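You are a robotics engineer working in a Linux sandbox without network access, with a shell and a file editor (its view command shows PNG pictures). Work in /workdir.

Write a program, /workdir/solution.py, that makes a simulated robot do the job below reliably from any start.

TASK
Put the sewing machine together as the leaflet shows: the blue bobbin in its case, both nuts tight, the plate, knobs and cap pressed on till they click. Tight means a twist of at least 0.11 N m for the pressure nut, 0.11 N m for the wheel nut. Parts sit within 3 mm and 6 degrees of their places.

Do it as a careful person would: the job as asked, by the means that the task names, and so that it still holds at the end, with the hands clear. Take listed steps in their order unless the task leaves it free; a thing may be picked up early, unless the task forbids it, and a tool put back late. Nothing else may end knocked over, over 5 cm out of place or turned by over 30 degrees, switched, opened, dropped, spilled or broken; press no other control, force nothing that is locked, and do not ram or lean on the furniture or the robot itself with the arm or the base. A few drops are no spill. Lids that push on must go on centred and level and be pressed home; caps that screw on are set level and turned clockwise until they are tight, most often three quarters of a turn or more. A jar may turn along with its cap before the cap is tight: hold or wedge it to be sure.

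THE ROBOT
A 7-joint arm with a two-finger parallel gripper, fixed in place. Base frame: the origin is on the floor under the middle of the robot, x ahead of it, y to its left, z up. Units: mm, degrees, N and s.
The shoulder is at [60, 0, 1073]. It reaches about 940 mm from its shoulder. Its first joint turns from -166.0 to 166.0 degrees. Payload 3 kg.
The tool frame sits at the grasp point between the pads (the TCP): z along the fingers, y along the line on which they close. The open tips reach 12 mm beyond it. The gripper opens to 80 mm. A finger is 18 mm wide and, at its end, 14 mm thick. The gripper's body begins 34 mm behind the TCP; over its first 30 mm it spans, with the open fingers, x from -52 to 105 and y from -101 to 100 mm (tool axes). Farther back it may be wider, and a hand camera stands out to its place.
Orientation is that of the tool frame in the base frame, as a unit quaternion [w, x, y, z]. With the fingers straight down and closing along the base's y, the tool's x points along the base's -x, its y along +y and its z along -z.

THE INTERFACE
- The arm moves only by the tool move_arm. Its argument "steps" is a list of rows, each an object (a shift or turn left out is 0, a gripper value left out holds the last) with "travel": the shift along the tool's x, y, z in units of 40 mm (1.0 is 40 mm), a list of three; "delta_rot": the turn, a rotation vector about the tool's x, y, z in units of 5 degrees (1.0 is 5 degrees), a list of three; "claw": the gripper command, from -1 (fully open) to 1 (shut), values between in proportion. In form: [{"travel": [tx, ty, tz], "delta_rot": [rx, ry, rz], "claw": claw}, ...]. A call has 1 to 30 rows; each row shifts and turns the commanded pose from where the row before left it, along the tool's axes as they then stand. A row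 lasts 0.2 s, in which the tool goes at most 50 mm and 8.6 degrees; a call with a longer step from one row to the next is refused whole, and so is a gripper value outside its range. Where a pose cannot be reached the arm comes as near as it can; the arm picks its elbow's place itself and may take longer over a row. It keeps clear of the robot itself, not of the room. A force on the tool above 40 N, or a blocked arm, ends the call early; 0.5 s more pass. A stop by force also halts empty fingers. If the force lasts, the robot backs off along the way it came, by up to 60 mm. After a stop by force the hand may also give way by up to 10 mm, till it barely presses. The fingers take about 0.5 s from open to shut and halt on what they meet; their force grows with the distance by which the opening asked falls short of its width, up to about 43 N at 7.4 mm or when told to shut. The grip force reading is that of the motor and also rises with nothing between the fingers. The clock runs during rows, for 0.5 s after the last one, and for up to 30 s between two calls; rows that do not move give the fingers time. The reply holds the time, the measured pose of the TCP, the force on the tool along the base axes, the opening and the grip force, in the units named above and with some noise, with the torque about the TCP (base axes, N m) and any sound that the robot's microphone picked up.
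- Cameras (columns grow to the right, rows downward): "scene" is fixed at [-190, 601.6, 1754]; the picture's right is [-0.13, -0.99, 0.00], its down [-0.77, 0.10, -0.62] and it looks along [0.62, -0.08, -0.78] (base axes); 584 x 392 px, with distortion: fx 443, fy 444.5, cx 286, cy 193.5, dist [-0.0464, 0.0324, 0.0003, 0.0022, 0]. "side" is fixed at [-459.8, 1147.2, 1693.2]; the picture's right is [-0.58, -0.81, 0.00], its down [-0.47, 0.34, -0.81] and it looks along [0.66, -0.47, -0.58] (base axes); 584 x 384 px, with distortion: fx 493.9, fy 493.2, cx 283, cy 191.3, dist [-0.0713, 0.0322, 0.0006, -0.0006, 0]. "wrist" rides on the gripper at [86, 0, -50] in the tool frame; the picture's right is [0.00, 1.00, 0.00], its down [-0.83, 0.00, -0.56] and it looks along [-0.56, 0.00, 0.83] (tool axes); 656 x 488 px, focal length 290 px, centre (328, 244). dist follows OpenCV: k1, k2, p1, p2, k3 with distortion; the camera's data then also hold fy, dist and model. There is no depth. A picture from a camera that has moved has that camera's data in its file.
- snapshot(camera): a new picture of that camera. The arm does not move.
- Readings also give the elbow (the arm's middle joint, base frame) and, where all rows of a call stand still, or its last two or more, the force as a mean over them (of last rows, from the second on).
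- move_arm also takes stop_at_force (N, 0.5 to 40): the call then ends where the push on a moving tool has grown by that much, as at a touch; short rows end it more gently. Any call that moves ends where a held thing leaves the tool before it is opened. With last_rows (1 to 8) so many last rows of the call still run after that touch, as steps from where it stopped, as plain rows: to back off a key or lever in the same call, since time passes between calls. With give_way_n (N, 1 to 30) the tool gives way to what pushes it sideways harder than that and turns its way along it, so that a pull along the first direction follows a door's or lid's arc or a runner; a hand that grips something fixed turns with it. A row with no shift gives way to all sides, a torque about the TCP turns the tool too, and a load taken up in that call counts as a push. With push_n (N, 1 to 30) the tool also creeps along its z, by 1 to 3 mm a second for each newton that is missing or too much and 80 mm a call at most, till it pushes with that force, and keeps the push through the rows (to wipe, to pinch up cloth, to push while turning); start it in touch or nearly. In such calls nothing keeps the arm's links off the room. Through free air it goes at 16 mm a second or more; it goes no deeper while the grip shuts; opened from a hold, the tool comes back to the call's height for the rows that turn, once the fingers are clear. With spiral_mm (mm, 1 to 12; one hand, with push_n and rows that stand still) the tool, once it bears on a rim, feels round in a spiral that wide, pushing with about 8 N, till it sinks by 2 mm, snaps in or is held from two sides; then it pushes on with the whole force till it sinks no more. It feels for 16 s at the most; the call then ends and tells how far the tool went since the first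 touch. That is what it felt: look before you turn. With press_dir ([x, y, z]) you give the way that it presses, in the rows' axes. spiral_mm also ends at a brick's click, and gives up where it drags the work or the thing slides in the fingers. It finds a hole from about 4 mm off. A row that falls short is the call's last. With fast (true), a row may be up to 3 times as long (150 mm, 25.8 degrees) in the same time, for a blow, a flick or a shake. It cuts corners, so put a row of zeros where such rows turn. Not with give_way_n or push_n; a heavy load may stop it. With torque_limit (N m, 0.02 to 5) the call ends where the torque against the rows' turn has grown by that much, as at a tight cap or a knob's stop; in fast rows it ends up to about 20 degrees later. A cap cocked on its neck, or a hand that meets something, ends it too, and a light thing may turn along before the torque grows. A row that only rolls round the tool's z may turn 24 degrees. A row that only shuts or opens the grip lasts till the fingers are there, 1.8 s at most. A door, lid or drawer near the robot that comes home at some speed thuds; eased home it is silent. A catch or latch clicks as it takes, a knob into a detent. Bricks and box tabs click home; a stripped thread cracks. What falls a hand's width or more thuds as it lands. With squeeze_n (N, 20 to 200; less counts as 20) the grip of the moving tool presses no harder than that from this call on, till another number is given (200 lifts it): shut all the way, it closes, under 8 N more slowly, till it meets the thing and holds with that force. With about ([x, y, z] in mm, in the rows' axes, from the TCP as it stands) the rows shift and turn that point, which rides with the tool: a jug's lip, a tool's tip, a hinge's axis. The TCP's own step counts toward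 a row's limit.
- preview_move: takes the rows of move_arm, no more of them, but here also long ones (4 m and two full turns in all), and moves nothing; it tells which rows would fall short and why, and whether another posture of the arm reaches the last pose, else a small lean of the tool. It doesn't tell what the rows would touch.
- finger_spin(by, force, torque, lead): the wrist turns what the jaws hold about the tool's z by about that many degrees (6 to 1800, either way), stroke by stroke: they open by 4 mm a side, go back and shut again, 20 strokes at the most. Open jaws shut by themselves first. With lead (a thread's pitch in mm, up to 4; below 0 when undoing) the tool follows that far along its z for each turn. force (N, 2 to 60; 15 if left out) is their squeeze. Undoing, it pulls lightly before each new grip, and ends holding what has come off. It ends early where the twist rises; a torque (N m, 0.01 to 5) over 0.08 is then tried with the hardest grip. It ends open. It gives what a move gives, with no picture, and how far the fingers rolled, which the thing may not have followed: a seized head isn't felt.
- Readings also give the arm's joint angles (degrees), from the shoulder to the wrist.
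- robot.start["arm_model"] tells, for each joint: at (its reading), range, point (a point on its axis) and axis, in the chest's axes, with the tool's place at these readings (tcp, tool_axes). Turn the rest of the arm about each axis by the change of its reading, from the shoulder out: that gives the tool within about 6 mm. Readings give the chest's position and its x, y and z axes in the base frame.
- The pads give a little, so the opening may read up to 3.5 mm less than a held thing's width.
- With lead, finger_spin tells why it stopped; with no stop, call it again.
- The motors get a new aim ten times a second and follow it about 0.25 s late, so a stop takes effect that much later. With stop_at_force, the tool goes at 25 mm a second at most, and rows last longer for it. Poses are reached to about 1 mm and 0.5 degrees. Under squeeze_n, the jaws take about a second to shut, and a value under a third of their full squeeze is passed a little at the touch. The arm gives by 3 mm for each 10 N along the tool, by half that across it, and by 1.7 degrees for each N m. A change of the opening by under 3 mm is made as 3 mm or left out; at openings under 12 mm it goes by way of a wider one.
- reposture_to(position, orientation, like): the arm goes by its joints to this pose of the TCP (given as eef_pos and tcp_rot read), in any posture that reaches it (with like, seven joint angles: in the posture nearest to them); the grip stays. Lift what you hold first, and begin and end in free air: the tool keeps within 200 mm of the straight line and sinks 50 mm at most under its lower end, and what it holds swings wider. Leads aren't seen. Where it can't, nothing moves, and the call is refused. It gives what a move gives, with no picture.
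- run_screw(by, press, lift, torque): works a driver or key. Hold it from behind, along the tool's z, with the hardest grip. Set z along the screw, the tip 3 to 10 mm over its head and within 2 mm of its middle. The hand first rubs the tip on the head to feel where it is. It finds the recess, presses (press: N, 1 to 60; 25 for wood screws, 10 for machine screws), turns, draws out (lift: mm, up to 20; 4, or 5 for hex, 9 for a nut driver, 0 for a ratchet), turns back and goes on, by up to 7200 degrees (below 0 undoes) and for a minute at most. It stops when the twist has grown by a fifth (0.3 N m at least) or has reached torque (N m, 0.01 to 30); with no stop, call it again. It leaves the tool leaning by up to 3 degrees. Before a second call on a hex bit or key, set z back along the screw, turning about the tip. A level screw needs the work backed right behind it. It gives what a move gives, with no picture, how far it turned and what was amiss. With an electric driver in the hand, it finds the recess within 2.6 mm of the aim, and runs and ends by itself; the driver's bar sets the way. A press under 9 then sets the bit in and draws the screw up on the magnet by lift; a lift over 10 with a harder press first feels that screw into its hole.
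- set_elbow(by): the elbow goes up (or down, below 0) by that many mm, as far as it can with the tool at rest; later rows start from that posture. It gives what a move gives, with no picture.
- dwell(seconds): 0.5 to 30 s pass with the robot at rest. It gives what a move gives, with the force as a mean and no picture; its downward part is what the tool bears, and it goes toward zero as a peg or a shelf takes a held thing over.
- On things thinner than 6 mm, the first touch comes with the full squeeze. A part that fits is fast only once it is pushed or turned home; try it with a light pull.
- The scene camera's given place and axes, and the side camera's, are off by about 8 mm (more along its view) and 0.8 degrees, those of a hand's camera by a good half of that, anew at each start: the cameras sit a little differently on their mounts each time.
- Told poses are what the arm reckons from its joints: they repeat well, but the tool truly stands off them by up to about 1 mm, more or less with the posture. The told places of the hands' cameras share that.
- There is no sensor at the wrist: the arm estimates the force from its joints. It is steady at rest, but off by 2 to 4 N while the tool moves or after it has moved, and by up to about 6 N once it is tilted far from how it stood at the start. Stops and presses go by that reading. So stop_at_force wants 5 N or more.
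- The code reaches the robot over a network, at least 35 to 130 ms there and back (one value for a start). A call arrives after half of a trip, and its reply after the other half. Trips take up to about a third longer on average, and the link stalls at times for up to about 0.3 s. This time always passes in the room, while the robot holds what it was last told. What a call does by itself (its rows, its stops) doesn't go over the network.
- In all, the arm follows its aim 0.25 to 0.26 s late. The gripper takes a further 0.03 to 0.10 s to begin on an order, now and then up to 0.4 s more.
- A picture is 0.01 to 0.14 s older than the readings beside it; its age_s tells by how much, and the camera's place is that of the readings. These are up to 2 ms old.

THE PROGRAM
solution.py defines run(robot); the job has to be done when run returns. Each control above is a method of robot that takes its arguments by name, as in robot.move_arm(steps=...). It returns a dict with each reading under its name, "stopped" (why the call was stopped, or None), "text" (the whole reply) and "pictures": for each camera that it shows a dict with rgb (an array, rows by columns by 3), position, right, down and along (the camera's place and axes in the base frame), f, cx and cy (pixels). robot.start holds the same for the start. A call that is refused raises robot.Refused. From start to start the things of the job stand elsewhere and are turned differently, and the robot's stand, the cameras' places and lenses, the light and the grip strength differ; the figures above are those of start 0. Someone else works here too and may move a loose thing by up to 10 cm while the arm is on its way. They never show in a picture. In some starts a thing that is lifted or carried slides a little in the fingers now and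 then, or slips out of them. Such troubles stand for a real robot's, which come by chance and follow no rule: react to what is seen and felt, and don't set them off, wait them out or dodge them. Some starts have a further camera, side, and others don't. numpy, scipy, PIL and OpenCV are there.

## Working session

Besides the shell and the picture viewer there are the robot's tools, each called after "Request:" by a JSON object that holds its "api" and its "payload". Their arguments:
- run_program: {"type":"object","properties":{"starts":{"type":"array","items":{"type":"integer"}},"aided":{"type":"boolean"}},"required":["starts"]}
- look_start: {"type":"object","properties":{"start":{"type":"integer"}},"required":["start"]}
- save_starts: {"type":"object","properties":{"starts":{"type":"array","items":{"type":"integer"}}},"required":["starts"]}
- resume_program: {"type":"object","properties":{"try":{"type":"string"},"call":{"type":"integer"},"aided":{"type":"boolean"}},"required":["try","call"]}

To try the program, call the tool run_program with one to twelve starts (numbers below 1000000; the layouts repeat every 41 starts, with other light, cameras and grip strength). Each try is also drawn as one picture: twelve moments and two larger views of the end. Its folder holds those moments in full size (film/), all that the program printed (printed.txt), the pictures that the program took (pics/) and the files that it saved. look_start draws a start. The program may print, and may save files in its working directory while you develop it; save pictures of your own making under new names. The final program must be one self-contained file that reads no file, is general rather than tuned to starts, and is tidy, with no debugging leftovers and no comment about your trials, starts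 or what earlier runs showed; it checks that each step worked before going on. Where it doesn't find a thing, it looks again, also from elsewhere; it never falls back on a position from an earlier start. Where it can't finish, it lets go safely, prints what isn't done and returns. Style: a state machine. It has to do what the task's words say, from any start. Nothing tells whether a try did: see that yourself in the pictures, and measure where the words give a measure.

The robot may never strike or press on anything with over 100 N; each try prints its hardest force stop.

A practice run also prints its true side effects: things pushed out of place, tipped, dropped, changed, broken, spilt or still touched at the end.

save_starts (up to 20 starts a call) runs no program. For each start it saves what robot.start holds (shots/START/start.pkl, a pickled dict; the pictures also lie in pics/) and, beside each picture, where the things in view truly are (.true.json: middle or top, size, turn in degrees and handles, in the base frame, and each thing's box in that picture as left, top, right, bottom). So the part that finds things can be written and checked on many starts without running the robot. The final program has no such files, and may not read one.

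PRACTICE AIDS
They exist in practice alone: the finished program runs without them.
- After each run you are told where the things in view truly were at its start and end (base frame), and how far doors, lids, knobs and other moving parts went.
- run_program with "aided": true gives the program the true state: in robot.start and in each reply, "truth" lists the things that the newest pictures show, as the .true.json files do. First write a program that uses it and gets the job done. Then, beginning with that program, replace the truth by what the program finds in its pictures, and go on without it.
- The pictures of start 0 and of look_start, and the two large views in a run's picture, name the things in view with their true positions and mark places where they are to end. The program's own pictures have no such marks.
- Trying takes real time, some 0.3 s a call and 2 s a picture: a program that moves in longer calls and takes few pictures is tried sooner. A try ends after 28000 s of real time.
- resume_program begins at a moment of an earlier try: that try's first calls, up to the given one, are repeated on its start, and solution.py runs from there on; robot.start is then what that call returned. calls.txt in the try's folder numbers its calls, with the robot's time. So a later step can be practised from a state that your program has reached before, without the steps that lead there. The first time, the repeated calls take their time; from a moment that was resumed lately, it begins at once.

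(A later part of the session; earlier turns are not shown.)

```bash
cd /workdir; ls; wc -l src/*; cat dev/mk.sh; cat src/j_job.py
```

```text
dev
pics
runs
shots
solution.py
src
src_v1
src_v2
src_v3
src_v4
src_v5
start0
   77 src/a_head.py
  185 src/b_model.py
  182 src/c_kin.py
  187 src/d_arm.py
  133 src/e_view.py
  141 src/f_machine.py
  111 src/g_outline.py
  163 src/h_finder.py
  239 src/i_plan.py
  575 src/j_job.py
 1993 total
cd /workdir; cat src/[a-y]_*.py "$@" > solution.py; python3 -m py_compile solution.py && python3 -m pyflakes solution.py 2>/dev/null | grep -v redefinition; rm -rf __pycache__; true


# ---------------------------------------------------------------- the job

# Where the camera stands, what it looks at, and which way is up in its picture.
OVERVIEW = (0, -120, 540), (0, -30, 0), (0, -1, 0)
FRONT_LEFT = (-110, -215, 340), (-30, -20, 60), (0, 1, 0)
FRONT_RIGHT = (130, -215, 340), (40, -20, 60), (0, 1, 0)
WHEEL_END = (280, -120, 350), (200, 0, 200), (0, 1, 0)
SURVEY = (
    ((-190, -110, 420), (-170, -30, 0), (-1, -0.3, 0)),
    FRONT_LEFT,
    FRONT_RIGHT,
    ((220, -100, 420), (190, -20, 0), (1, -0.3, 0)),
    ((30, -10, 440), (10, -20, 0), (0, 1, 0)),
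    ((20, -200, 340), (20, -60, 55), (0, -1, 0)),
)
BEHIND = (
    ((-160, 110, 430), (-120, 120, 0), (0, 1, 0)),
    ((180, 110, 430), (160, 120, 0), (0, 1, 0)),
)
SWINGS = (30, -30, 0, 60, -60)  # of the first joint, to look for the machine
TOUCH = 8.0         # N, clear of the noise in the force reading
PRESS = 33.0        # N, at most, to make a part click
TIGHT = 0.18        # N m, with a margin over what the task asks
TIGHT_ENOUGH = 0.14  # N m, once a nut has had more turns than its thread is long
SEATED = 3.5        # mm over its seat that a picture may show a part which is felt to be home
ATTEMPTS = 10       # for one part, before the job is given up


class Job:
    """The state machine: each state is a method that returns the next state, or None at the end."""

    def __init__(self, robot):
        self.robot = robot
        self.arm = Arm(robot)
        self.calibration = self.arm.calibration
        self.plan = Planner(self.arm)
        self.located = False    # whether the arm works in the machine's frame
        self.surveyed = []      # the views of the survey
        self.part = None        # the part being worked on
        self.grip = None
        self.hold = None        # its pose in the tool's frame, while it hangs in the fingers
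        self.line = None        # its seat, turned and shifted to where it is being put on
        self.caught = False     # whether a thread or a click has taken it
        self.refuge = None      # a free pose to back off to, while the hand is close to something
        self.fastened = set()
        self.last_seen = {}
        self.attempts = Counter()

    def run(self):
        state = self.find_machine
        while state:
            try:
                state = state()
            except (Trouble, self.robot.Refused) as trouble:
                state = self.after_setback(trouble)

    def after_setback(self, trouble):
        print(f"{self.part.name if self.part else 'machine'}: {trouble}")
        self.attempts[self.part] += 1
        return self.give_up if self.attempts[self.part] > ATTEMPTS + 3 else self.back_off

    # ------------------------------------------------------------ what is known

    @property
    def to_do(self):
        return [part for part in PARTS if part not in self.plan.mounted]

    @property
    def missing(self):
        return [part for part in self.to_do if part not in self.plan.loose]

    @property
    def screens(self):
        return SCREENS + self.plan.solids(but=self.part)

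    def holding(self):
        return self.hold is not None and -4 < self.arm.opening - self.grip.width < 2

    def keep_hold(self):
        if not self.holding():
            raise Trouble("it is not in the fingers")

    def height(self):
        """How far the held part is over its seat."""
        return (inv(self.line) @ self.arm.tool @ self.hold)[2, 3]

    def over_seat(self, height, angle=0.0):
        """The tool pose that has the held part on its axis, that high and turned by that angle."""
        return self.line @ pose(Z * height) @ turn(Z * angle) @ inv(self.hold)

    def line_up(self, tool):
        """Take the line along which the part goes on from where it is at this tool pose."""
        local = inv(self.part.seat) @ tool @ self.hold
        angle = np.degrees(np.arctan2(local[1, 0], local[0, 0]))
        self.line = self.part.seat @ pose(local[:3, 3] * (1, 1, 0)) @ turn(Z * angle)

    def take_off_map(self, part):
        T = self.plan.loose.pop(part)
        self.last_seen[part] = T[:3, 3]
        return T

    def forget_the_moved(self, view):
        """Drop from the map the parts on the table whose places the view shows bare."""
        for part, T in list(self.plan.loose.items()):
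            middle = carry(T, part.middle)
            ring = middle * (1, 1, 0) + CIRCLE * 0.6 * min(part.radius, 25, 5 + part.height / 2)
            points = np.vstack([ring + Z * 2, ring + Z * min(2 * middle[2], 20)])
            odd = oddness([view], points, SCREENS + self.plan.solids(but=part))
            if not supports(middle, BED_HEIGHT, 0) and middle[2] < BED_HEIGHT and (odd < 0.5).mean() > 0.7:
                self.take_off_map(part)

    # ------------------------------------------------------------ looking

    def snap(self):
        self.arm.send([{}])
        picture = self.robot.snapshot(camera="wrist")["pictures"]["wrist"]
        return self.calibration.settle(View(picture, self.arm.reading), self.arm.origin)

    def look(self, eye, target, up):
        """A list with the view from this outlook; empty if the camera cannot get there."""
        rolls = np.array([0, 20, -20, 45, -45, 90, -90, 180])
        ahead = unit(np.subtract(target, eye))
        tracks = [[self.calibration.tool_for(eye, target, carry(turn(ahead * roll), up))] for roll in rolls]
        balls, obstacles = np.vstack([HAND, fingers(80)]), self.plan.obstacles() + [TABLE]
        way = self.plan.best_way(tracks, balls, obstacles, least=20, extra=np.abs(rolls) / 12)
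        if not way:
            return []
        self.travel(way)
        view = self.snap()
        view.earlier = next((earlier for earlier in self.surveyed if norm(earlier.eye - view.eye) < 15), None)
        return [view]

    def look_round(self, target, facing=Z):
        """Up to three close views of a place that faces that way, from well apart."""
        views, screens = [], SCREENS + self.plan.solids()
        bearings = sorted(CIRCLE[::2], key=lambda out: out @ (target - self.arm.kinematics.shoulder))
        for away, out in product((190, 270, 380), bearings):
            sight = unit(out + Z * 1.3)
            eye = target + sight * away
            fresh = len(views) < 3 and all(unit(view.eye - target) @ sight < 0.8 for view in views)
            if fresh and sight @ facing > 0.1 and not any(solid.hides(eye, target + sight * 15) for solid in screens):
                views += self.look(eye, target, out)
        return views

    def examine(self, place, radius):
        """Look closely at something that is not on the map, and put it there if it is one of the parts."""
        views = self.look_round(place + Z * 8)
        score, part, T = identify(views, place, radius, self.to_do, self.missing, SCREENS + self.plan.solids())
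        if score > 0.29:
            self.plan.loose[part] = T

    def check_between_fingers(self, T):
        """See that the part is still at T and, if it is a bobbin, that it is the right one of the two."""
        part, view = self.part, self.snap()
        here, nearby = (fit_outline([view], part, T, level_freedom(part, T, reach, 0), self.screens)[1]
                        for reach in (3, 12))
        if here < max(0.12, 0.55 * nearby):
            raise Trouble("it is not between the fingers")
        seen = part in (BLUE_BOBBIN, EMPTY_BOBBIN) and not on_its_axis(part, T) and which_bobbin(view, T, self.screens)
        if seen and seen is not part:
            if seen in self.plan.loose:
                self.plan.loose[part] = self.plan.loose[seen]
            if seen in self.to_do:
                self.plan.loose[seen] = T
            raise Trouble(f"the {seen.name} was taken for it")

    def in_seat(self, part, views, highest):
        """How far over its seat the views that face a part show it, or None if they do not."""
        views = [view for view in views if carry(inv(part.seat), view.eye)[2] > part.height]
        T, score = fit_outline(views, part, part.seat @ pose(Z * highest / 2), (1, 1, highest / 2 + 4, 0, 0, 0))
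        height = (inv(part.seat) @ T)[2, 3]
        return height if height > -2.7 and score > (0.52 if part is BLUE_BOBBIN else 0.36) else None

    # ------------------------------------------------------------ small moves

    def travel(self, way):
        self.arm.travel(way.track[0], way.joints, self.plan.obstacles() + [TABLE])

    def slide(self, *goals, **options):
        """A move on which nothing should be met."""
        stopped = self.arm.glide(*goals, **options)
        if stopped:
            raise Trouble(f"a move was stopped: {stopped}")

    def feel(self, goal, pace=2):
        """Move on until something is really touched; one stop by force may be noise."""
        for _ in range(5):
            before = self.arm.tool[:3, 3]
            stopped = self.arm.glide(goal, pace=pace, stop_at_force=TOUCH)
            if not stopped or norm(self.arm.tool[:3, 3] - before) < 1.2 or self.arm.opening < 3:
                return
            pace = 2

    def feel_for_hole(self):
        along = -self.part.seat[:3, 2] @ self.arm.tool[:3, :3]
        self.arm.send([{}] * 3, push_n=10, spiral_mm=4, press_dir=along.tolist())
        self.arm.aim = self.arm.tool
        self.keep_hold()
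        self.line_up(self.arm.tool)

    def swing(self, height, start, reach):
        """Follow a nut's thread from the angle `start` to -reach, open and swing back to +reach; the torque met."""
        seat, torques, angles = self.part.seat, [], np.linspace(start, -reach, 13)[1:]
        heights = np.maximum(height - (start - angles) / 360 * PITCHES[self.part], -0.3)
        for leg in np.split(np.array([self.over_seat(*station) for station in zip(heights, angles)]), 3):
            self.slide(*leg, swing=8)
            lever = (self.arm.tool[:3, 3] - seat[:3, 3]) / 1000
            torques.append((self.arm.torque + np.cross(lever, self.arm.force)) @ seat[:3, 2])
        self.arm.open_to(self.part.width + 8)
        self.slide(*[self.over_seat(heights[-1], angle) for angle in np.linspace(-reach, reach, 13)[1:]], swing=8)
        return np.mean(torques)

    def let_go(self, room):
        self.arm.open_to(self.grip.width + room)
        self.hold = None
        self.arm.unload()

    def retreat(self):
        if self.refuge is not None:
            self.slide(self.refuge, pace=10)
            self.refuge = None

    # ------------------------------------------------------------ states: finding things

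    def spot(self, views):
        """The machine's rough pose in the base frame."""
        shoulder = carry(self.arm.origin, self.arm.kinematics.shoulder)
        spots = [spot_machine(view, shoulder) for view in views]
        score, origin = max(spots, key=lambda spot: spot[0], default=(0, None))
        if score < 0.4:
            raise Trouble("it is not seen")
        return origin

    def find_machine(self):
        """Spot the machine in the first pictures; after a setback, swing the arm aside and take new ones."""
        pictures = self.robot.start["pictures"]
        if self.attempts[None] > len(SWINGS):
            return self.report
        if self.attempts[None]:
            q = np.array([SWINGS[self.attempts[None] - 1], *self.robot.start["joint angles"][1:]])
            self.arm.travel(self.arm.kinematics.forward(q)[0], q, self.plan.obstacles() if self.located else [])
            pictures = {camera: self.robot.snapshot(camera=camera)["pictures"][camera] for camera in pictures}
        self.arm.work_in(self.spot(map(View, pictures.values())))
        self.located = True
        return self.survey

    def survey(self):
        """Measure the camera's mount and the machine's pose, and map the parts round it."""
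        self.calibration.error = self.calibration.error * 0
        views = self.look(*OVERVIEW)
        rough = self.spot([self.calibration.settle(view, np.eye(4)) for view in views])
        self.arm.work_in(calibrate(views, self.calibration, rough))
        for outlook in SURVEY:
            views += self.look(*outlook)
        central = [view for view in views if abs(view.eye[0]) < 80]
        for some in (central, views):
            self.arm.work_in(calibrate(some, self.calibration, self.arm.origin))
        self.plan.loose, self.surveyed = find_parts(views, self.to_do, SCREENS), views
        return self.search

    def search(self):
        """Look for the parts that are not on the map, first round the place where one was last seen."""
        if not self.missing:
            return self.choose
        near = self.last_seen.get(self.missing[0], np.zeros(3)) * (1, 1, 0)
        toward = carry(turn(Z * self.arm.dice.normal(0, 15)), unit((self.arm.kinematics.shoulder - near) * (1, 1, 0)))
        nearby = [(near + carry(turn(Z * angle), toward) * 130 + Z * 340, near, -toward) for angle in (0, 80, -80)]
        views, examined = [], []
        for outlooks in (nearby, (OVERVIEW, *SURVEY), BEHIND):
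            for view in (view for outlook in outlooks for view in self.look(*outlook)):
                views.append(view)
                self.forget_the_moved(view)
            found = suspects(views, self.missing, SCREENS + self.plan.solids(margin=5))
            found = [(place, radius) for place, radius in found if all(norm(place - other) > 10 for other in examined)]
            for place, radius in found[:len(self.missing) + 2]:
                examined.append(place)
                self.examine(place, radius)
                if not self.missing:
                    return self.choose
        return self.choose

    def search_seat(self):
        """If the part was let go or lost at its seat, see whether it is there."""
        part = self.part
        near_seat = part in self.last_seen and norm(carry(inv(part.seat), self.last_seen[part])[:2]) < 100
        if part in self.missing and near_seat:
            views = self.look_round(carry(part.seat, Z * (part.height + 8)), facing=part.seat[:3, 2])
            height = self.in_seat(part, views, part.entry)
            if height is not None and height < SEATED and (part in self.fastened or part.fixing in ("drop", "slide")):
                self.plan.mounted.append(part)
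            elif height is not None:
                self.plan.loose[part] = part.seat @ pose(Z * height)
        return self.search

    def choose(self):
        """The next part of the leaflet and the grip to take it by, or a part that has to be moved first."""
        if not self.to_do or self.attempts[self.to_do[0]] > ATTEMPTS:
            return self.finish
        self.part = self.to_do[0]
        if self.part in self.missing:
            self.attempts[self.part] += 2
            if self.part.fixing == "drop":
                return self.grope
            raise Trouble("it is not found")
        if self.part is WHEEL and self.choose_aside(self.plan.shut_in_by_wheel()):
            return self.approach
        self.grip = self.plan.next_grip(self.part)
        if self.grip or self.choose_aside(self.plan.in_the_way(self.part)):
            return self.approach
        self.take_off_map(self.part)
        self.attempts[self.part] += 2
        raise Trouble("the hand cannot get at it")

    def choose_aside(self, parts):
        """Choose the first of the parts that can be taken, to move it out of the way."""
        for part in parts:
            T, obstacles = self.plan.loose[part], self.plan.obstacles(part)
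            grip = self.attempts[part] < ATTEMPTS / 2 and self.plan.shifting_grip(part, T, obstacles)
            if grip:
                self.part, self.grip = part, grip
                return True
        return False

    # ------------------------------------------------------------ states: taking a part

    def approach(self):
        part, grip, expected = self.part, self.grip, self.plan.loose[self.part]
        self.travel(grip.way)
        self.arm.open_to(grip.opening)
        view = self.snap()
        self.forget_the_moved(view)
        freedom = (0, 0, 2, 0, 0, 0) if on_its_axis(part, expected) else level_freedom(part, expected, 7)
        T, score = fit_outline([view], part, expected, freedom, self.screens)
        if score < 0.22 and part in self.plan.loose:
            self.take_off_map(part)
        if part in self.missing:
            raise Trouble("it is no longer where it was")
        self.plan.loose[part] = T
        grip.way.track = T @ inv(expected) @ grip.way.track
        return self.grasp

    def grasp(self):
        self.refuge, above, goal = self.grip.way.track
        self.slide(above, pace=15)
        self.feel(goal, pace=5)
        part, T = self.part, self.take_off_map(self.part)
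        if (self.arm.tool[:3, 3] - goal[:3, 3]) @ unit(above[:3, 3] - goal[:3, 3]) > 2:
            raise Trouble("the fingers met something on their way to it")
        self.check_between_fingers(T)
        self.arm.shut()
        self.hold, self.caught = self.grip.hold, False
        if slant_of(T) == 90:
            self.grip.width = max(self.arm.opening, min(part.height, 2 * part.radius))
        self.keep_hold()
        self.arm.load, self.arm.lever = balls_of(part, self.hold), np.cross(Y, self.hold[:3, 2]) * (part is WHEEL)
        if on_its_axis(part, T):
            self.line_up(goal)
            return self.insert
        return self.lift

    def grope(self):
        """Pinch across the well for a part that is seen nowhere else: it may be stuck in the well's mouth."""
        for grip in filter(None, (self.plan.well_grip(self.part, shift) for shift in (0, -14, 12))):
            self.travel(grip.way)
            self.arm.open_to(grip.opening)
            self.refuge, above, goal = grip.way.track
            self.last_seen[self.part] = goal[:3, 3]
            self.slide(above, pace=15)
            self.feel(goal, pace=5)
            self.arm.shut()
            self.retreat()
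            if self.arm.opening > 5:
                grip.width = self.arm.opening + 1
                self.grip, self.hold, self.caught = grip, grip.hold, False
                self.arm.load = balls_of(self.part, self.hold)
                return self.set_down
        raise Trouble("it is not found")

    def lift(self):
        self.slide(self.refuge, pace=8)
        self.refuge = None
        self.keep_hold()
        return self.bring if self.grip.mount else self.set_down

    def set_down(self):
        """Put the held part on a free place from which it is easy to take."""
        self.attempts[self.part] += 1
        way = self.plan.handy_place(self.part, self.hold, self.grip)
        self.travel(way)
        self.keep_hold()
        self.refuge, above, goal = way.track
        self.slide(above, pace=10)
        self.feel(pose(Z * -6) @ goal)
        self.keep_hold()
        self.let_go(SLACK)
        self.last_seen[self.part] = goal[:3, 3]
        self.retreat()
        return self.search

    # ------------------------------------------------------------ states: mounting it

    def bring(self):
        self.travel(self.grip.mount)
        self.keep_hold()
        self.line_up(self.grip.mount.track[0])
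        return self.aim

    def aim(self):
        """See whether the part has slid or swung between the pads, and bring it before its seat."""
        part, view = self.part, self.snap()
        expected, level = view.tool @ self.hold, abs(part.seat[2, 2]) < 0.5
        _, as_taken = fit_outline([view], part, expected, (1, 0, 1, 0, 0, 0))
        T, score = fit_outline([view], part, expected, (7 * level, 0, 10, 0, 9 * level, 0), step=1.2)
        if score > as_taken + (0.07 if level else -0.01):
            self.hold = between(self.hold, inv(view.tool) @ T, 0.8 if level else 1)
        slid = inv(self.grip.hold) @ self.hold
        if max(score, as_taken) < 0.17:
            raise Trouble("it does not sit right in the fingers")
        if part.fixing == "screw" and max(abs(slid[0, 3]), abs(slid[2, 3]) / 2, norm(turn_of(slid)) / 2) > 2:
            raise Trouble("it has slid too far in the fingers to be turned")
        self.refuge = self.over_seat(part.entry + STANDOFF)
        self.slide(self.over_seat(part.entry + 7), pace=12)
        return self.insert

    def insert(self):
        part = self.part
        self.arm.sounds.clear()
        for attempt in range(3):
            if attempt:
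                self.feel_for_hole()
            self.feel(self.over_seat(part.rest if part.fixing == "drop" else min(part.rest, self.height()) - 5))
            self.keep_hold()
            if self.height() < part.rest + 3:
                return {"click": self.press, "screw": self.screw}.get(part.fixing, self.release)
        raise Trouble(f"it stops {self.height() - part.rest:.0f} mm short")

    def clicked(self):
        """Whether the last sound of a catch was that of one taking."""
        return [sound for sound in self.arm.sounds if sound in ("snap", "pop")][-1:] == ["snap"]

    def press(self):
        for attempt in range(3):
            if attempt:
                self.slide(self.over_seat(self.height() + 4), pace=2)
                self.feel(self.over_seat(-6))
                self.feel_for_hole()
            if not self.clicked():
                self.arm.glide(self.over_seat(self.height() - 14), pace=1, stop_at_force=PRESS)
            self.caught = self.clicked()
            self.slide(self.over_seat(self.height()), pace=2)
            if self.clicked():
                self.fastened.add(self.part)
                return self.release
            self.keep_hold()
        raise Trouble("it does not click")

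    def screw(self):
        self.slide(self.over_seat(self.height() - 0.7), pace=1)
        self.caught = True
        return self.spin if is_axial(self.grip.hold) else self.stroke

    def spin(self):
        """Run the nut down with the wrist, till the twist asked for is met twice in a row near the thread's end."""
        pitch, height, posture = PITCHES[self.part], self.height(), self.arm.joints
        thread = min(height, self.part.rest) / pitch
        top, bottom = self.over_seat(height + 0.7), self.over_seat(max(height + 0.7 - self.part.rest, 0))
        turns, stops = 0.0, 0
        for _ in range(14):
            torque = TIGHT if turns < thread + 3 else TIGHT_ENOUGH
            reply = self.robot.finger_spin(by=540, force=15, torque=torque, lead=pitch)
            turns += reply["fingers rolled"] / 360
            stops = stops + 1 if "twist" in str(self.arm.note(reply)) and turns > thread - 2 else 0
            self.arm.aim = self.arm.tool
            if self.arm.opening < self.part.width + 5 or np.abs(self.arm.joints - posture)[:6].max() > 40:
                raise Trouble("the arm has wound itself up")
            self.arm.reposture(between(top, bottom, min(turns / max(thread, 1), 1)), posture)
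            if stops == 2:
                self.fastened.add(self.part)
                return self.release
        raise Trouble("it does not come tight")

    def stroke(self):
        """Turn the nut by swinging a leaning hand round it: lightly down the thread, then with a firm grip.

        The motion itself shows in the torque reading, so each firm stroke is weighed against one with open fingers.
        """
        reach = norm(turn_of(inv(self.grip.mount.track[2]) @ self.grip.mount.track[-1]))
        top, step = self.height() - 0.7, reach / 180 * PITCHES[self.part]
        self.swing(top, 0, reach)
        posture, twists = self.arm.joints, []

        def again(height, squeeze=None):
            self.arm.reposture(self.over_seat(height, reach), posture)
            if squeeze:
                self.arm.shut(squeeze)
                self.keep_hold()
            return self.swing(height, reach, reach)

        for height in np.arange(top - step / 2, 0, -step):
            again(height, squeeze=24)
        for _ in range(24):
            twists.append(again(0, squeeze=36) - again(0))
            if len(twists) >= 4 and np.mean(twists[-4:]) > TIGHT_ENOUGH:
                self.slide(*[self.over_seat(0, angle) for angle in np.linspace(reach, 0, 7)[1:]])
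                self.fastened.add(self.part)
                return self.release
        raise Trouble("it does not come tight")

    def release(self):
        self.let_go(5 if self.part.fixing == "drop" else 8)
        self.last_seen[self.part] = self.part.seat[:3, 3]
        self.refuge = pose(self.part.seat[:3, 2] * (self.part.entry + STANDOFF)) @ self.arm.aim
        self.retreat()
        return self.verify

    def verify(self):
        """See that the part sits in its place, and whether the machine has shifted."""
        part = self.part
        self.plan.loose[part] = part.seat
        views = [self.snap()]
        self.arm.open_to(60)
        if part in (WHEEL, WHEEL_NUT):
            views += self.look(*WHEEL_END)
        views += self.look(*(FRONT_LEFT if part.seat[0, 3] < 50 else FRONT_RIGHT))
        self.take_off_map(part)
        shift = machine_in(views[-1])
        if shift is not None and norm(carry(shift, DIAMONDS) - DIAMONDS, axis=1).max() > 1:
            self.plan.loose = {other: inv(shift) @ T for other, T in self.plan.loose.items()}
            self.arm.work_in(self.arm.origin @ shift)
            views = [self.calibration.settle(view, self.arm.origin) for view in views]
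        self.forget_the_moved(views[-1])
        height = self.in_seat(part, views, 4)
        if height is None or height > SEATED:
            raise Trouble("it is not seen in its place")
        self.plan.mounted.append(part)
        print(f"{part.name}: in place")
        return self.search

    # ------------------------------------------------------------ states: setbacks and the end

    def back_off(self):
        """Get clear, with the part if it is still free in the fingers."""
        if self.holding() and not self.caught:
            self.retreat()
            return self.set_down
        if self.hold is not None:
            self.last_seen[self.part] = self.arm.tool[:3, 3]
            self.let_go(8)
        self.retreat()
        return self.search_seat if self.part else self.find_machine

    def give_up(self):
        """Lower what the hand still holds till it rests on something, let go, and lift the hand."""
        with suppress(Trouble, self.robot.Refused):
            if self.holding() and not self.caught:
                self.refuge = self.arm.aim
                self.feel(pose(-Z * self.arm.aim[2, 3]) @ self.arm.aim)
            if self.hold is not None:
                self.let_go(8)
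            self.retreat()
        return self.report

    def finish(self):
        self.look(*OVERVIEW)
        return self.report

    def report(self):
        left = ", ".join(part.name for part in self.to_do)
        print(f"Not done: {left}" if left else "The machine is put together.")


def run(robot):
    Job(robot).run()
```

```bash
cd /workdir; cat src/a_head.py src/b_model.py
```

```text
"""Put the sewing machine together in the order of its leaflet.

Lengths are in mm, angles in degrees, poses are 4 x 4 matrices. Once the machine is found,
all poses are in its frame: the origin lies on the table under the middle of its base,
x points to the hand wheel's end, y to the back and z up.
"""
import re
from collections import Counter
from contextlib import suppress
from dataclasses import dataclass
from functools import cached_property
from heapq import heappop, heappush
from itertools import product

import cv2
import numpy as np
from scipy.optimize import least_squares, linear_sum_assignment
from scipy.spatial.transform import Rotation

X, Y, Z = np.eye(3)


class Trouble(Exception):
    """A step did not go as it should."""


# ---------------------------------------------------------------- geometry

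def unit(v):
    v = np.asarray(v, float)
    return v / np.linalg.norm(v, axis=-1, keepdims=True)


def pose(position=(0, 0, 0), axes=np.eye(3)):
    T = np.eye(4)
    T[:3, :3], T[:3, 3] = axes, position
    return T


def turn(vector):
    """The pose that is turned about the origin by this rotation vector."""
    return pose(axes=Rotation.from_rotvec(np.array(vector, float), degrees=True).as_matrix())


def turn_of(T):
    return Rotation.from_matrix(T[..., :3, :3]).as_rotvec(degrees=True)


def square(axes):
    u, _, vt = np.linalg.svd(axes)
    return u @ vt


def aimed(position, z, x):
    """The pose at a position with its z along z and its x as near to x as can be."""
    z = unit(z)
    x = unit(np.asarray(x, float) - z * np.dot(x, z))
    return pose(position, np.column_stack([x, np.cross(z, x), z]))


def carry(T, points):
    return np.asarray(points, float) @ T[:3, :3].T + T[:3, 3]


def between(A, B, share):
    step = turn(turn_of(inv(A) @ B) * share)
    return pose(A[:3, 3] + (B[:3, 3] - A[:3, 3]) * share, (A @ step)[:3, :3])


def lattice(*spans):
    return np.stack(np.meshgrid(*spans, indexing="ij"), -1).reshape(-1, len(spans)).astype(float)


inv = np.linalg.inv
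norm = np.linalg.norm
CIRCLE = np.array([carry(turn(Z * angle), X) for angle in range(0, 360, 15)])


# ---------------------------------------------------------------- the machine and its parts

@dataclass(frozen=True, eq=False)
class Part:
    """A part's frame lies in the middle of the side that goes on first; its z points away."""
    name: str
    radius: float
    height: float
    width: float        # where the fingers take it
    tips: float         # height of the finger tips over its foot
    leans: tuple        # of the hand against its axis, the best first
    seat: np.ndarray    # where it belongs
    entry: float        # how far over its seat it first meets the machine
    rest: float         # how far over its seat a light push leaves it
    fixing: str

    @property
    def middle(self):
        return Z * self.height / 2


def upright(x, y, z):
    return pose((x, y, z))


WELL = (-154.0, -12.0)
STEEP = (0, 15, 30, 40)
PARTS = (
    Part("bobbin case", 17.5, 16, 35, 10, (-10,), upright(*WELL, 34.8), 17, 11, "drop"),
    Part("wound bobbin", 10.5, 11.5, 21, 6, (-10,), upright(*WELL, 39), 12, 8.5, "drop"),
    Part("cover plate", 41, 16, 26, 5, (-10,), upright(*WELL, 52), 3, 1, "click"),
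    Part("presser spring", 6.5, 20, 13, 6, STEEP, upright(-79, 6, 232), 34, 0, "slide"),
    Part("pressure nut", 11.5, 14, 23, 2, (0,), upright(-79, 6, 252), 14, 6, "screw"),
    Part("stitch knob", 19, 22, 38, 5, STEEP, aimed((114, -35.8, 125), -Y, Z), 14, 2, "click"),
    Part("tension knob", 14, 20, 28, 5, STEEP, aimed((-77, -27.5, 165), -Y, Z), 14, 2, "click"),
    Part("hand wheel", 52, 36, 34.5, 17, STEEP + (45,), aimed((161.3, 0, 200), X, Z), 47, 0, "slide"),
    Part("wheel nut", 16, 17, 32, 2, STEEP + (45,), aimed((197.5, 0, 200), X, Z), 11, 7.5, "screw"),
    Part("empty bobbin", 10.5, 11.5, 21, 2, STEEP, upright(117, 0, 240), 13, 0, "slide"),
    Part("thread reel", 15.5, 44, 31, 24, STEEP, upright(24, 0, 227.7), 56.3, 0, "slide"),
    Part("reel cap", 13, 15, 26, 2, STEEP, upright(24, 0, 271.7), 12.3, 2, "click"),
)
CASE, BLUE_BOBBIN, PLATE, SPRING, PRESSURE_NUT, _, _, WHEEL, WHEEL_NUT, EMPTY_BOBBIN, REEL, _ = PARTS
REVERSIBLE = (BLUE_BOBBIN, SPRING, EMPTY_BOBBIN, REEL)
HANDLE_THICKNESS = 9.0
PITCHES = {PRESSURE_NUT: 1.0, WHEEL_NUT: 1.25}


class Solid:
    """An obstacle: a box with these half sizes about its frame, widened by `rim` all round its z."""

    def __init__(self, frame, half, rim=0.0):
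        self.middle = frame[:3, 3].astype(np.float32)
        self.axes = frame[:3, :3].astype(np.float32)
        self.half = np.array(half, np.float32)
        self.rim = np.float32(rim)
        self.reach = np.abs(self.axes) @ (self.half + (rim, rim, 0))
        self.top = self.middle[2] + self.reach[2]

    def distance(self, points):
        out = np.maximum(np.abs((points - self.middle) @ self.axes) - self.half, 0)
        return np.hypot(np.maximum(np.hypot(out[..., 0], out[..., 1]) - self.rim, 0), out[..., 2])

    def hides(self, eye, points):
        """Whether its box stands between the eye and each of the points."""
        start, rays = (eye - self.middle) @ self.axes, (points - eye) @ self.axes + 1e-9
        half = self.half + (self.rim, self.rim, 0)
        one, other = (-half - start) / rays, (half - start) / rays
        enter, leave = np.minimum(one, other).max(-1), np.maximum(one, other).min(-1)
        return (enter < leave) & (enter < 1) & (leave > 0)


def block(x0, x1, y0, y1, z0, z1):
    low, high = np.array([x0, y0, z0]), np.array([x1, y1, z1])
    return Solid(pose((low + high) / 2), (high - low) / 2)


def rod(start, end, radius):
    along = np.subtract(end, start)
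    return Solid(aimed(np.add(start, end) / 2, along, (0.6, 0.7, 0.4)), (0, 0, norm(along) / 2), radius)


def solids_of(part, T, margin=0):
    """The obstacles that a part is at this pose."""
    if part is PLATE:
        shapes = [((30, 28, 1.5), 0), ((4.5, 13, 8), 0)]
    elif part is WHEEL:
        shapes = [((0, 0, 8), 52), ((0, 0, 18), 17)]
    else:
        shapes = [((0, 0, part.height / 2), part.radius)]
    return [Solid(T @ pose(Z * half[2]), half + Z * margin, rim + margin) for half, rim in shapes]


TABLE_FRONT = -265.0
BED_HEIGHT = 55.0
TABLE = block(-600, 600, TABLE_FRONT - 10, 440, -60, 0)
MACHINE = [
    block(-205, 205, -100, 100, 0, 27),         # base
    block(-192, 192, -88, 88, 0, 55),           # bed
    block(-105, -54, -27, 27, 120, 232),        # head
    block(-100, -62, -26, 16, 55, 120),         # needle and presser foot
    block(-63, -51, -42, -26, 205, 225),        # take-up lever
    rod((-54, 0, 200), (50, 0, 200), 30),       # arm
    rod((50, 0, 200), (162, 0, 200), 37),
    rod((117, 0, 55), (117, 0, 200), 38),       # column
    rod((117, 0, 55), (117, 0, 80), 50),
    rod((162, 0, 200), (208, 0, 200), 6),       # shaft
    rod((-77, -27, 165), (-77, -42, 165), 4),   # knob spindles
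    rod((114, -35, 125), (114, -50, 125), 4),
    rod((-79, 6, 230), (-79, 6, 266), 3),       # presser post, reel pin, winder
    rod((24, 0, 228), (24, 0, 284), 3),
    rod((117, 0, 235), (117, 0, 253), 3),
]
LEAFLET = pose((-315, 264, 0)) @ turn(Z * 10)
LEAFLET_BOARD = Solid(LEAFLET @ pose((0, -120, 0)) @ turn(X * -30) @ pose((0, 70, 155)), (257, 70, 175))
ROOM = [
    LEAFLET_BOARD,
    block(595, 900, -900, 900, -700, 2000),     # walls
    block(-900, 900, 435, 900, -700, 2000),
]


def supports(points, level, margin):
    """Whether the table, or at its level the machine's bed, lies under the points and `margin` round them."""
    half = (192, 88) if level > BED_HEIGHT / 2 else (570, -TABLE_FRONT)
    return (np.abs(points[..., :2]) < np.subtract(half, margin)).all(-1)


def leaning(lean):
    """The tool pointing down at the origin; leaning above 0 lifts the camera."""
    return turn(Y * -lean) @ aimed((0, 0, 0), -Z, X)


def grip_pose(part, lean):
    """The tool in the frame of a part that it takes."""
    return pose(Z * (part.tips + np.abs(leaning(lean)[2, [0, 2]]) @ (9, 8))) @ leaning(lean) @ pose(Z * -4)


def takes(part, slant, yaws):
    """How a resting part can be pinched: its width, at which of the hand's yaws, and up to what height."""
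    if part is PLATE:
        return [(part.width, (0, 180), part.height), (HANDLE_THICKNESS, (90, 270), part.height)]
    if slant == 90:
        return [(part.height, (90, 270), 1.7 * part.radius), (2 * part.radius, (0, 180), part.radius + 2),
                (np.hypot(2 * part.radius, part.height), yaws, part.radius)]
    return [(part.width, yaws, part.height)]


def pinch(low, high, width, opening, lean, tilt, aside, ahead, depth):
    """The tool over the origin, before and after the fingers shut on `depth` mm of what is there; or None.

    The tips stay between the heights `low` and `high`. Tilting lifts one finger. Shutting takes
    the tilt out, and draws in a part that stands aside.
    """
    rise, roll = np.sin(np.radians([lean, abs(tilt)]))
    highest = high - width / 2 * roll - ahead * rise
    tips = max(highest - depth, low + 9 * rise + (opening / 2 + 14) * roll)
    if highest - tips < 3.99:
        return None
    hand = leaning(lean) @ pose(Z * -12)
    return pose((-ahead, aside, tips)) @ turn(X * tilt) @ hand, pose((-ahead, 0, tips)) @ hand


def resting(part, slant):
    """The pose of a part that rests over the origin, turned about its y: by 90 on its side, by 180 upside down."""
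    depth = np.abs(turn(Y * slant)[2, [0, 2]]) @ (part.radius, part.height / 2)
    return pose(Z * depth) @ turn(Y * slant) @ pose(-part.middle)


def slant_of(T):
    return 90 * round(np.degrees(np.arccos(np.clip(T[2, 2], -1, 1))) / 90)


def turning_grip(part, lean, slants):
    """The tool in the frame of a part, with the pads on much of its flank and the tips off the table at both slants."""
    axes = leaning(lean)[:3, :3]
    places = lattice(np.arange(-18, 18.1, 0.5), (0,), np.arange(-10, part.height + 20, 0.5))
    tips = places[:, None] + lattice((-9, 9), (0,), (12,)) @ axes.T
    free = np.all([carry(resting(part, slant), tips)[..., 2] > 1.5 for slant in slants], (0, 2))
    if part is WHEEL:
        free &= (tips[..., 2] > part.tips).all(1)
    flank = (np.linspace(0, 1, 24)[:, None] * Z * part.height - places[:, None]) @ axes
    cover = np.clip(np.minimum(9 - np.abs(flank[..., 0]), 10 - np.abs(flank[..., 2] - 2)), 0, 3).mean(1)
    cover -= norm(places + 3 * axes[:, 2] - part.middle, axis=1) / 100
    return pose(places[np.where(free, cover, -np.inf).argmax()], axes)
```

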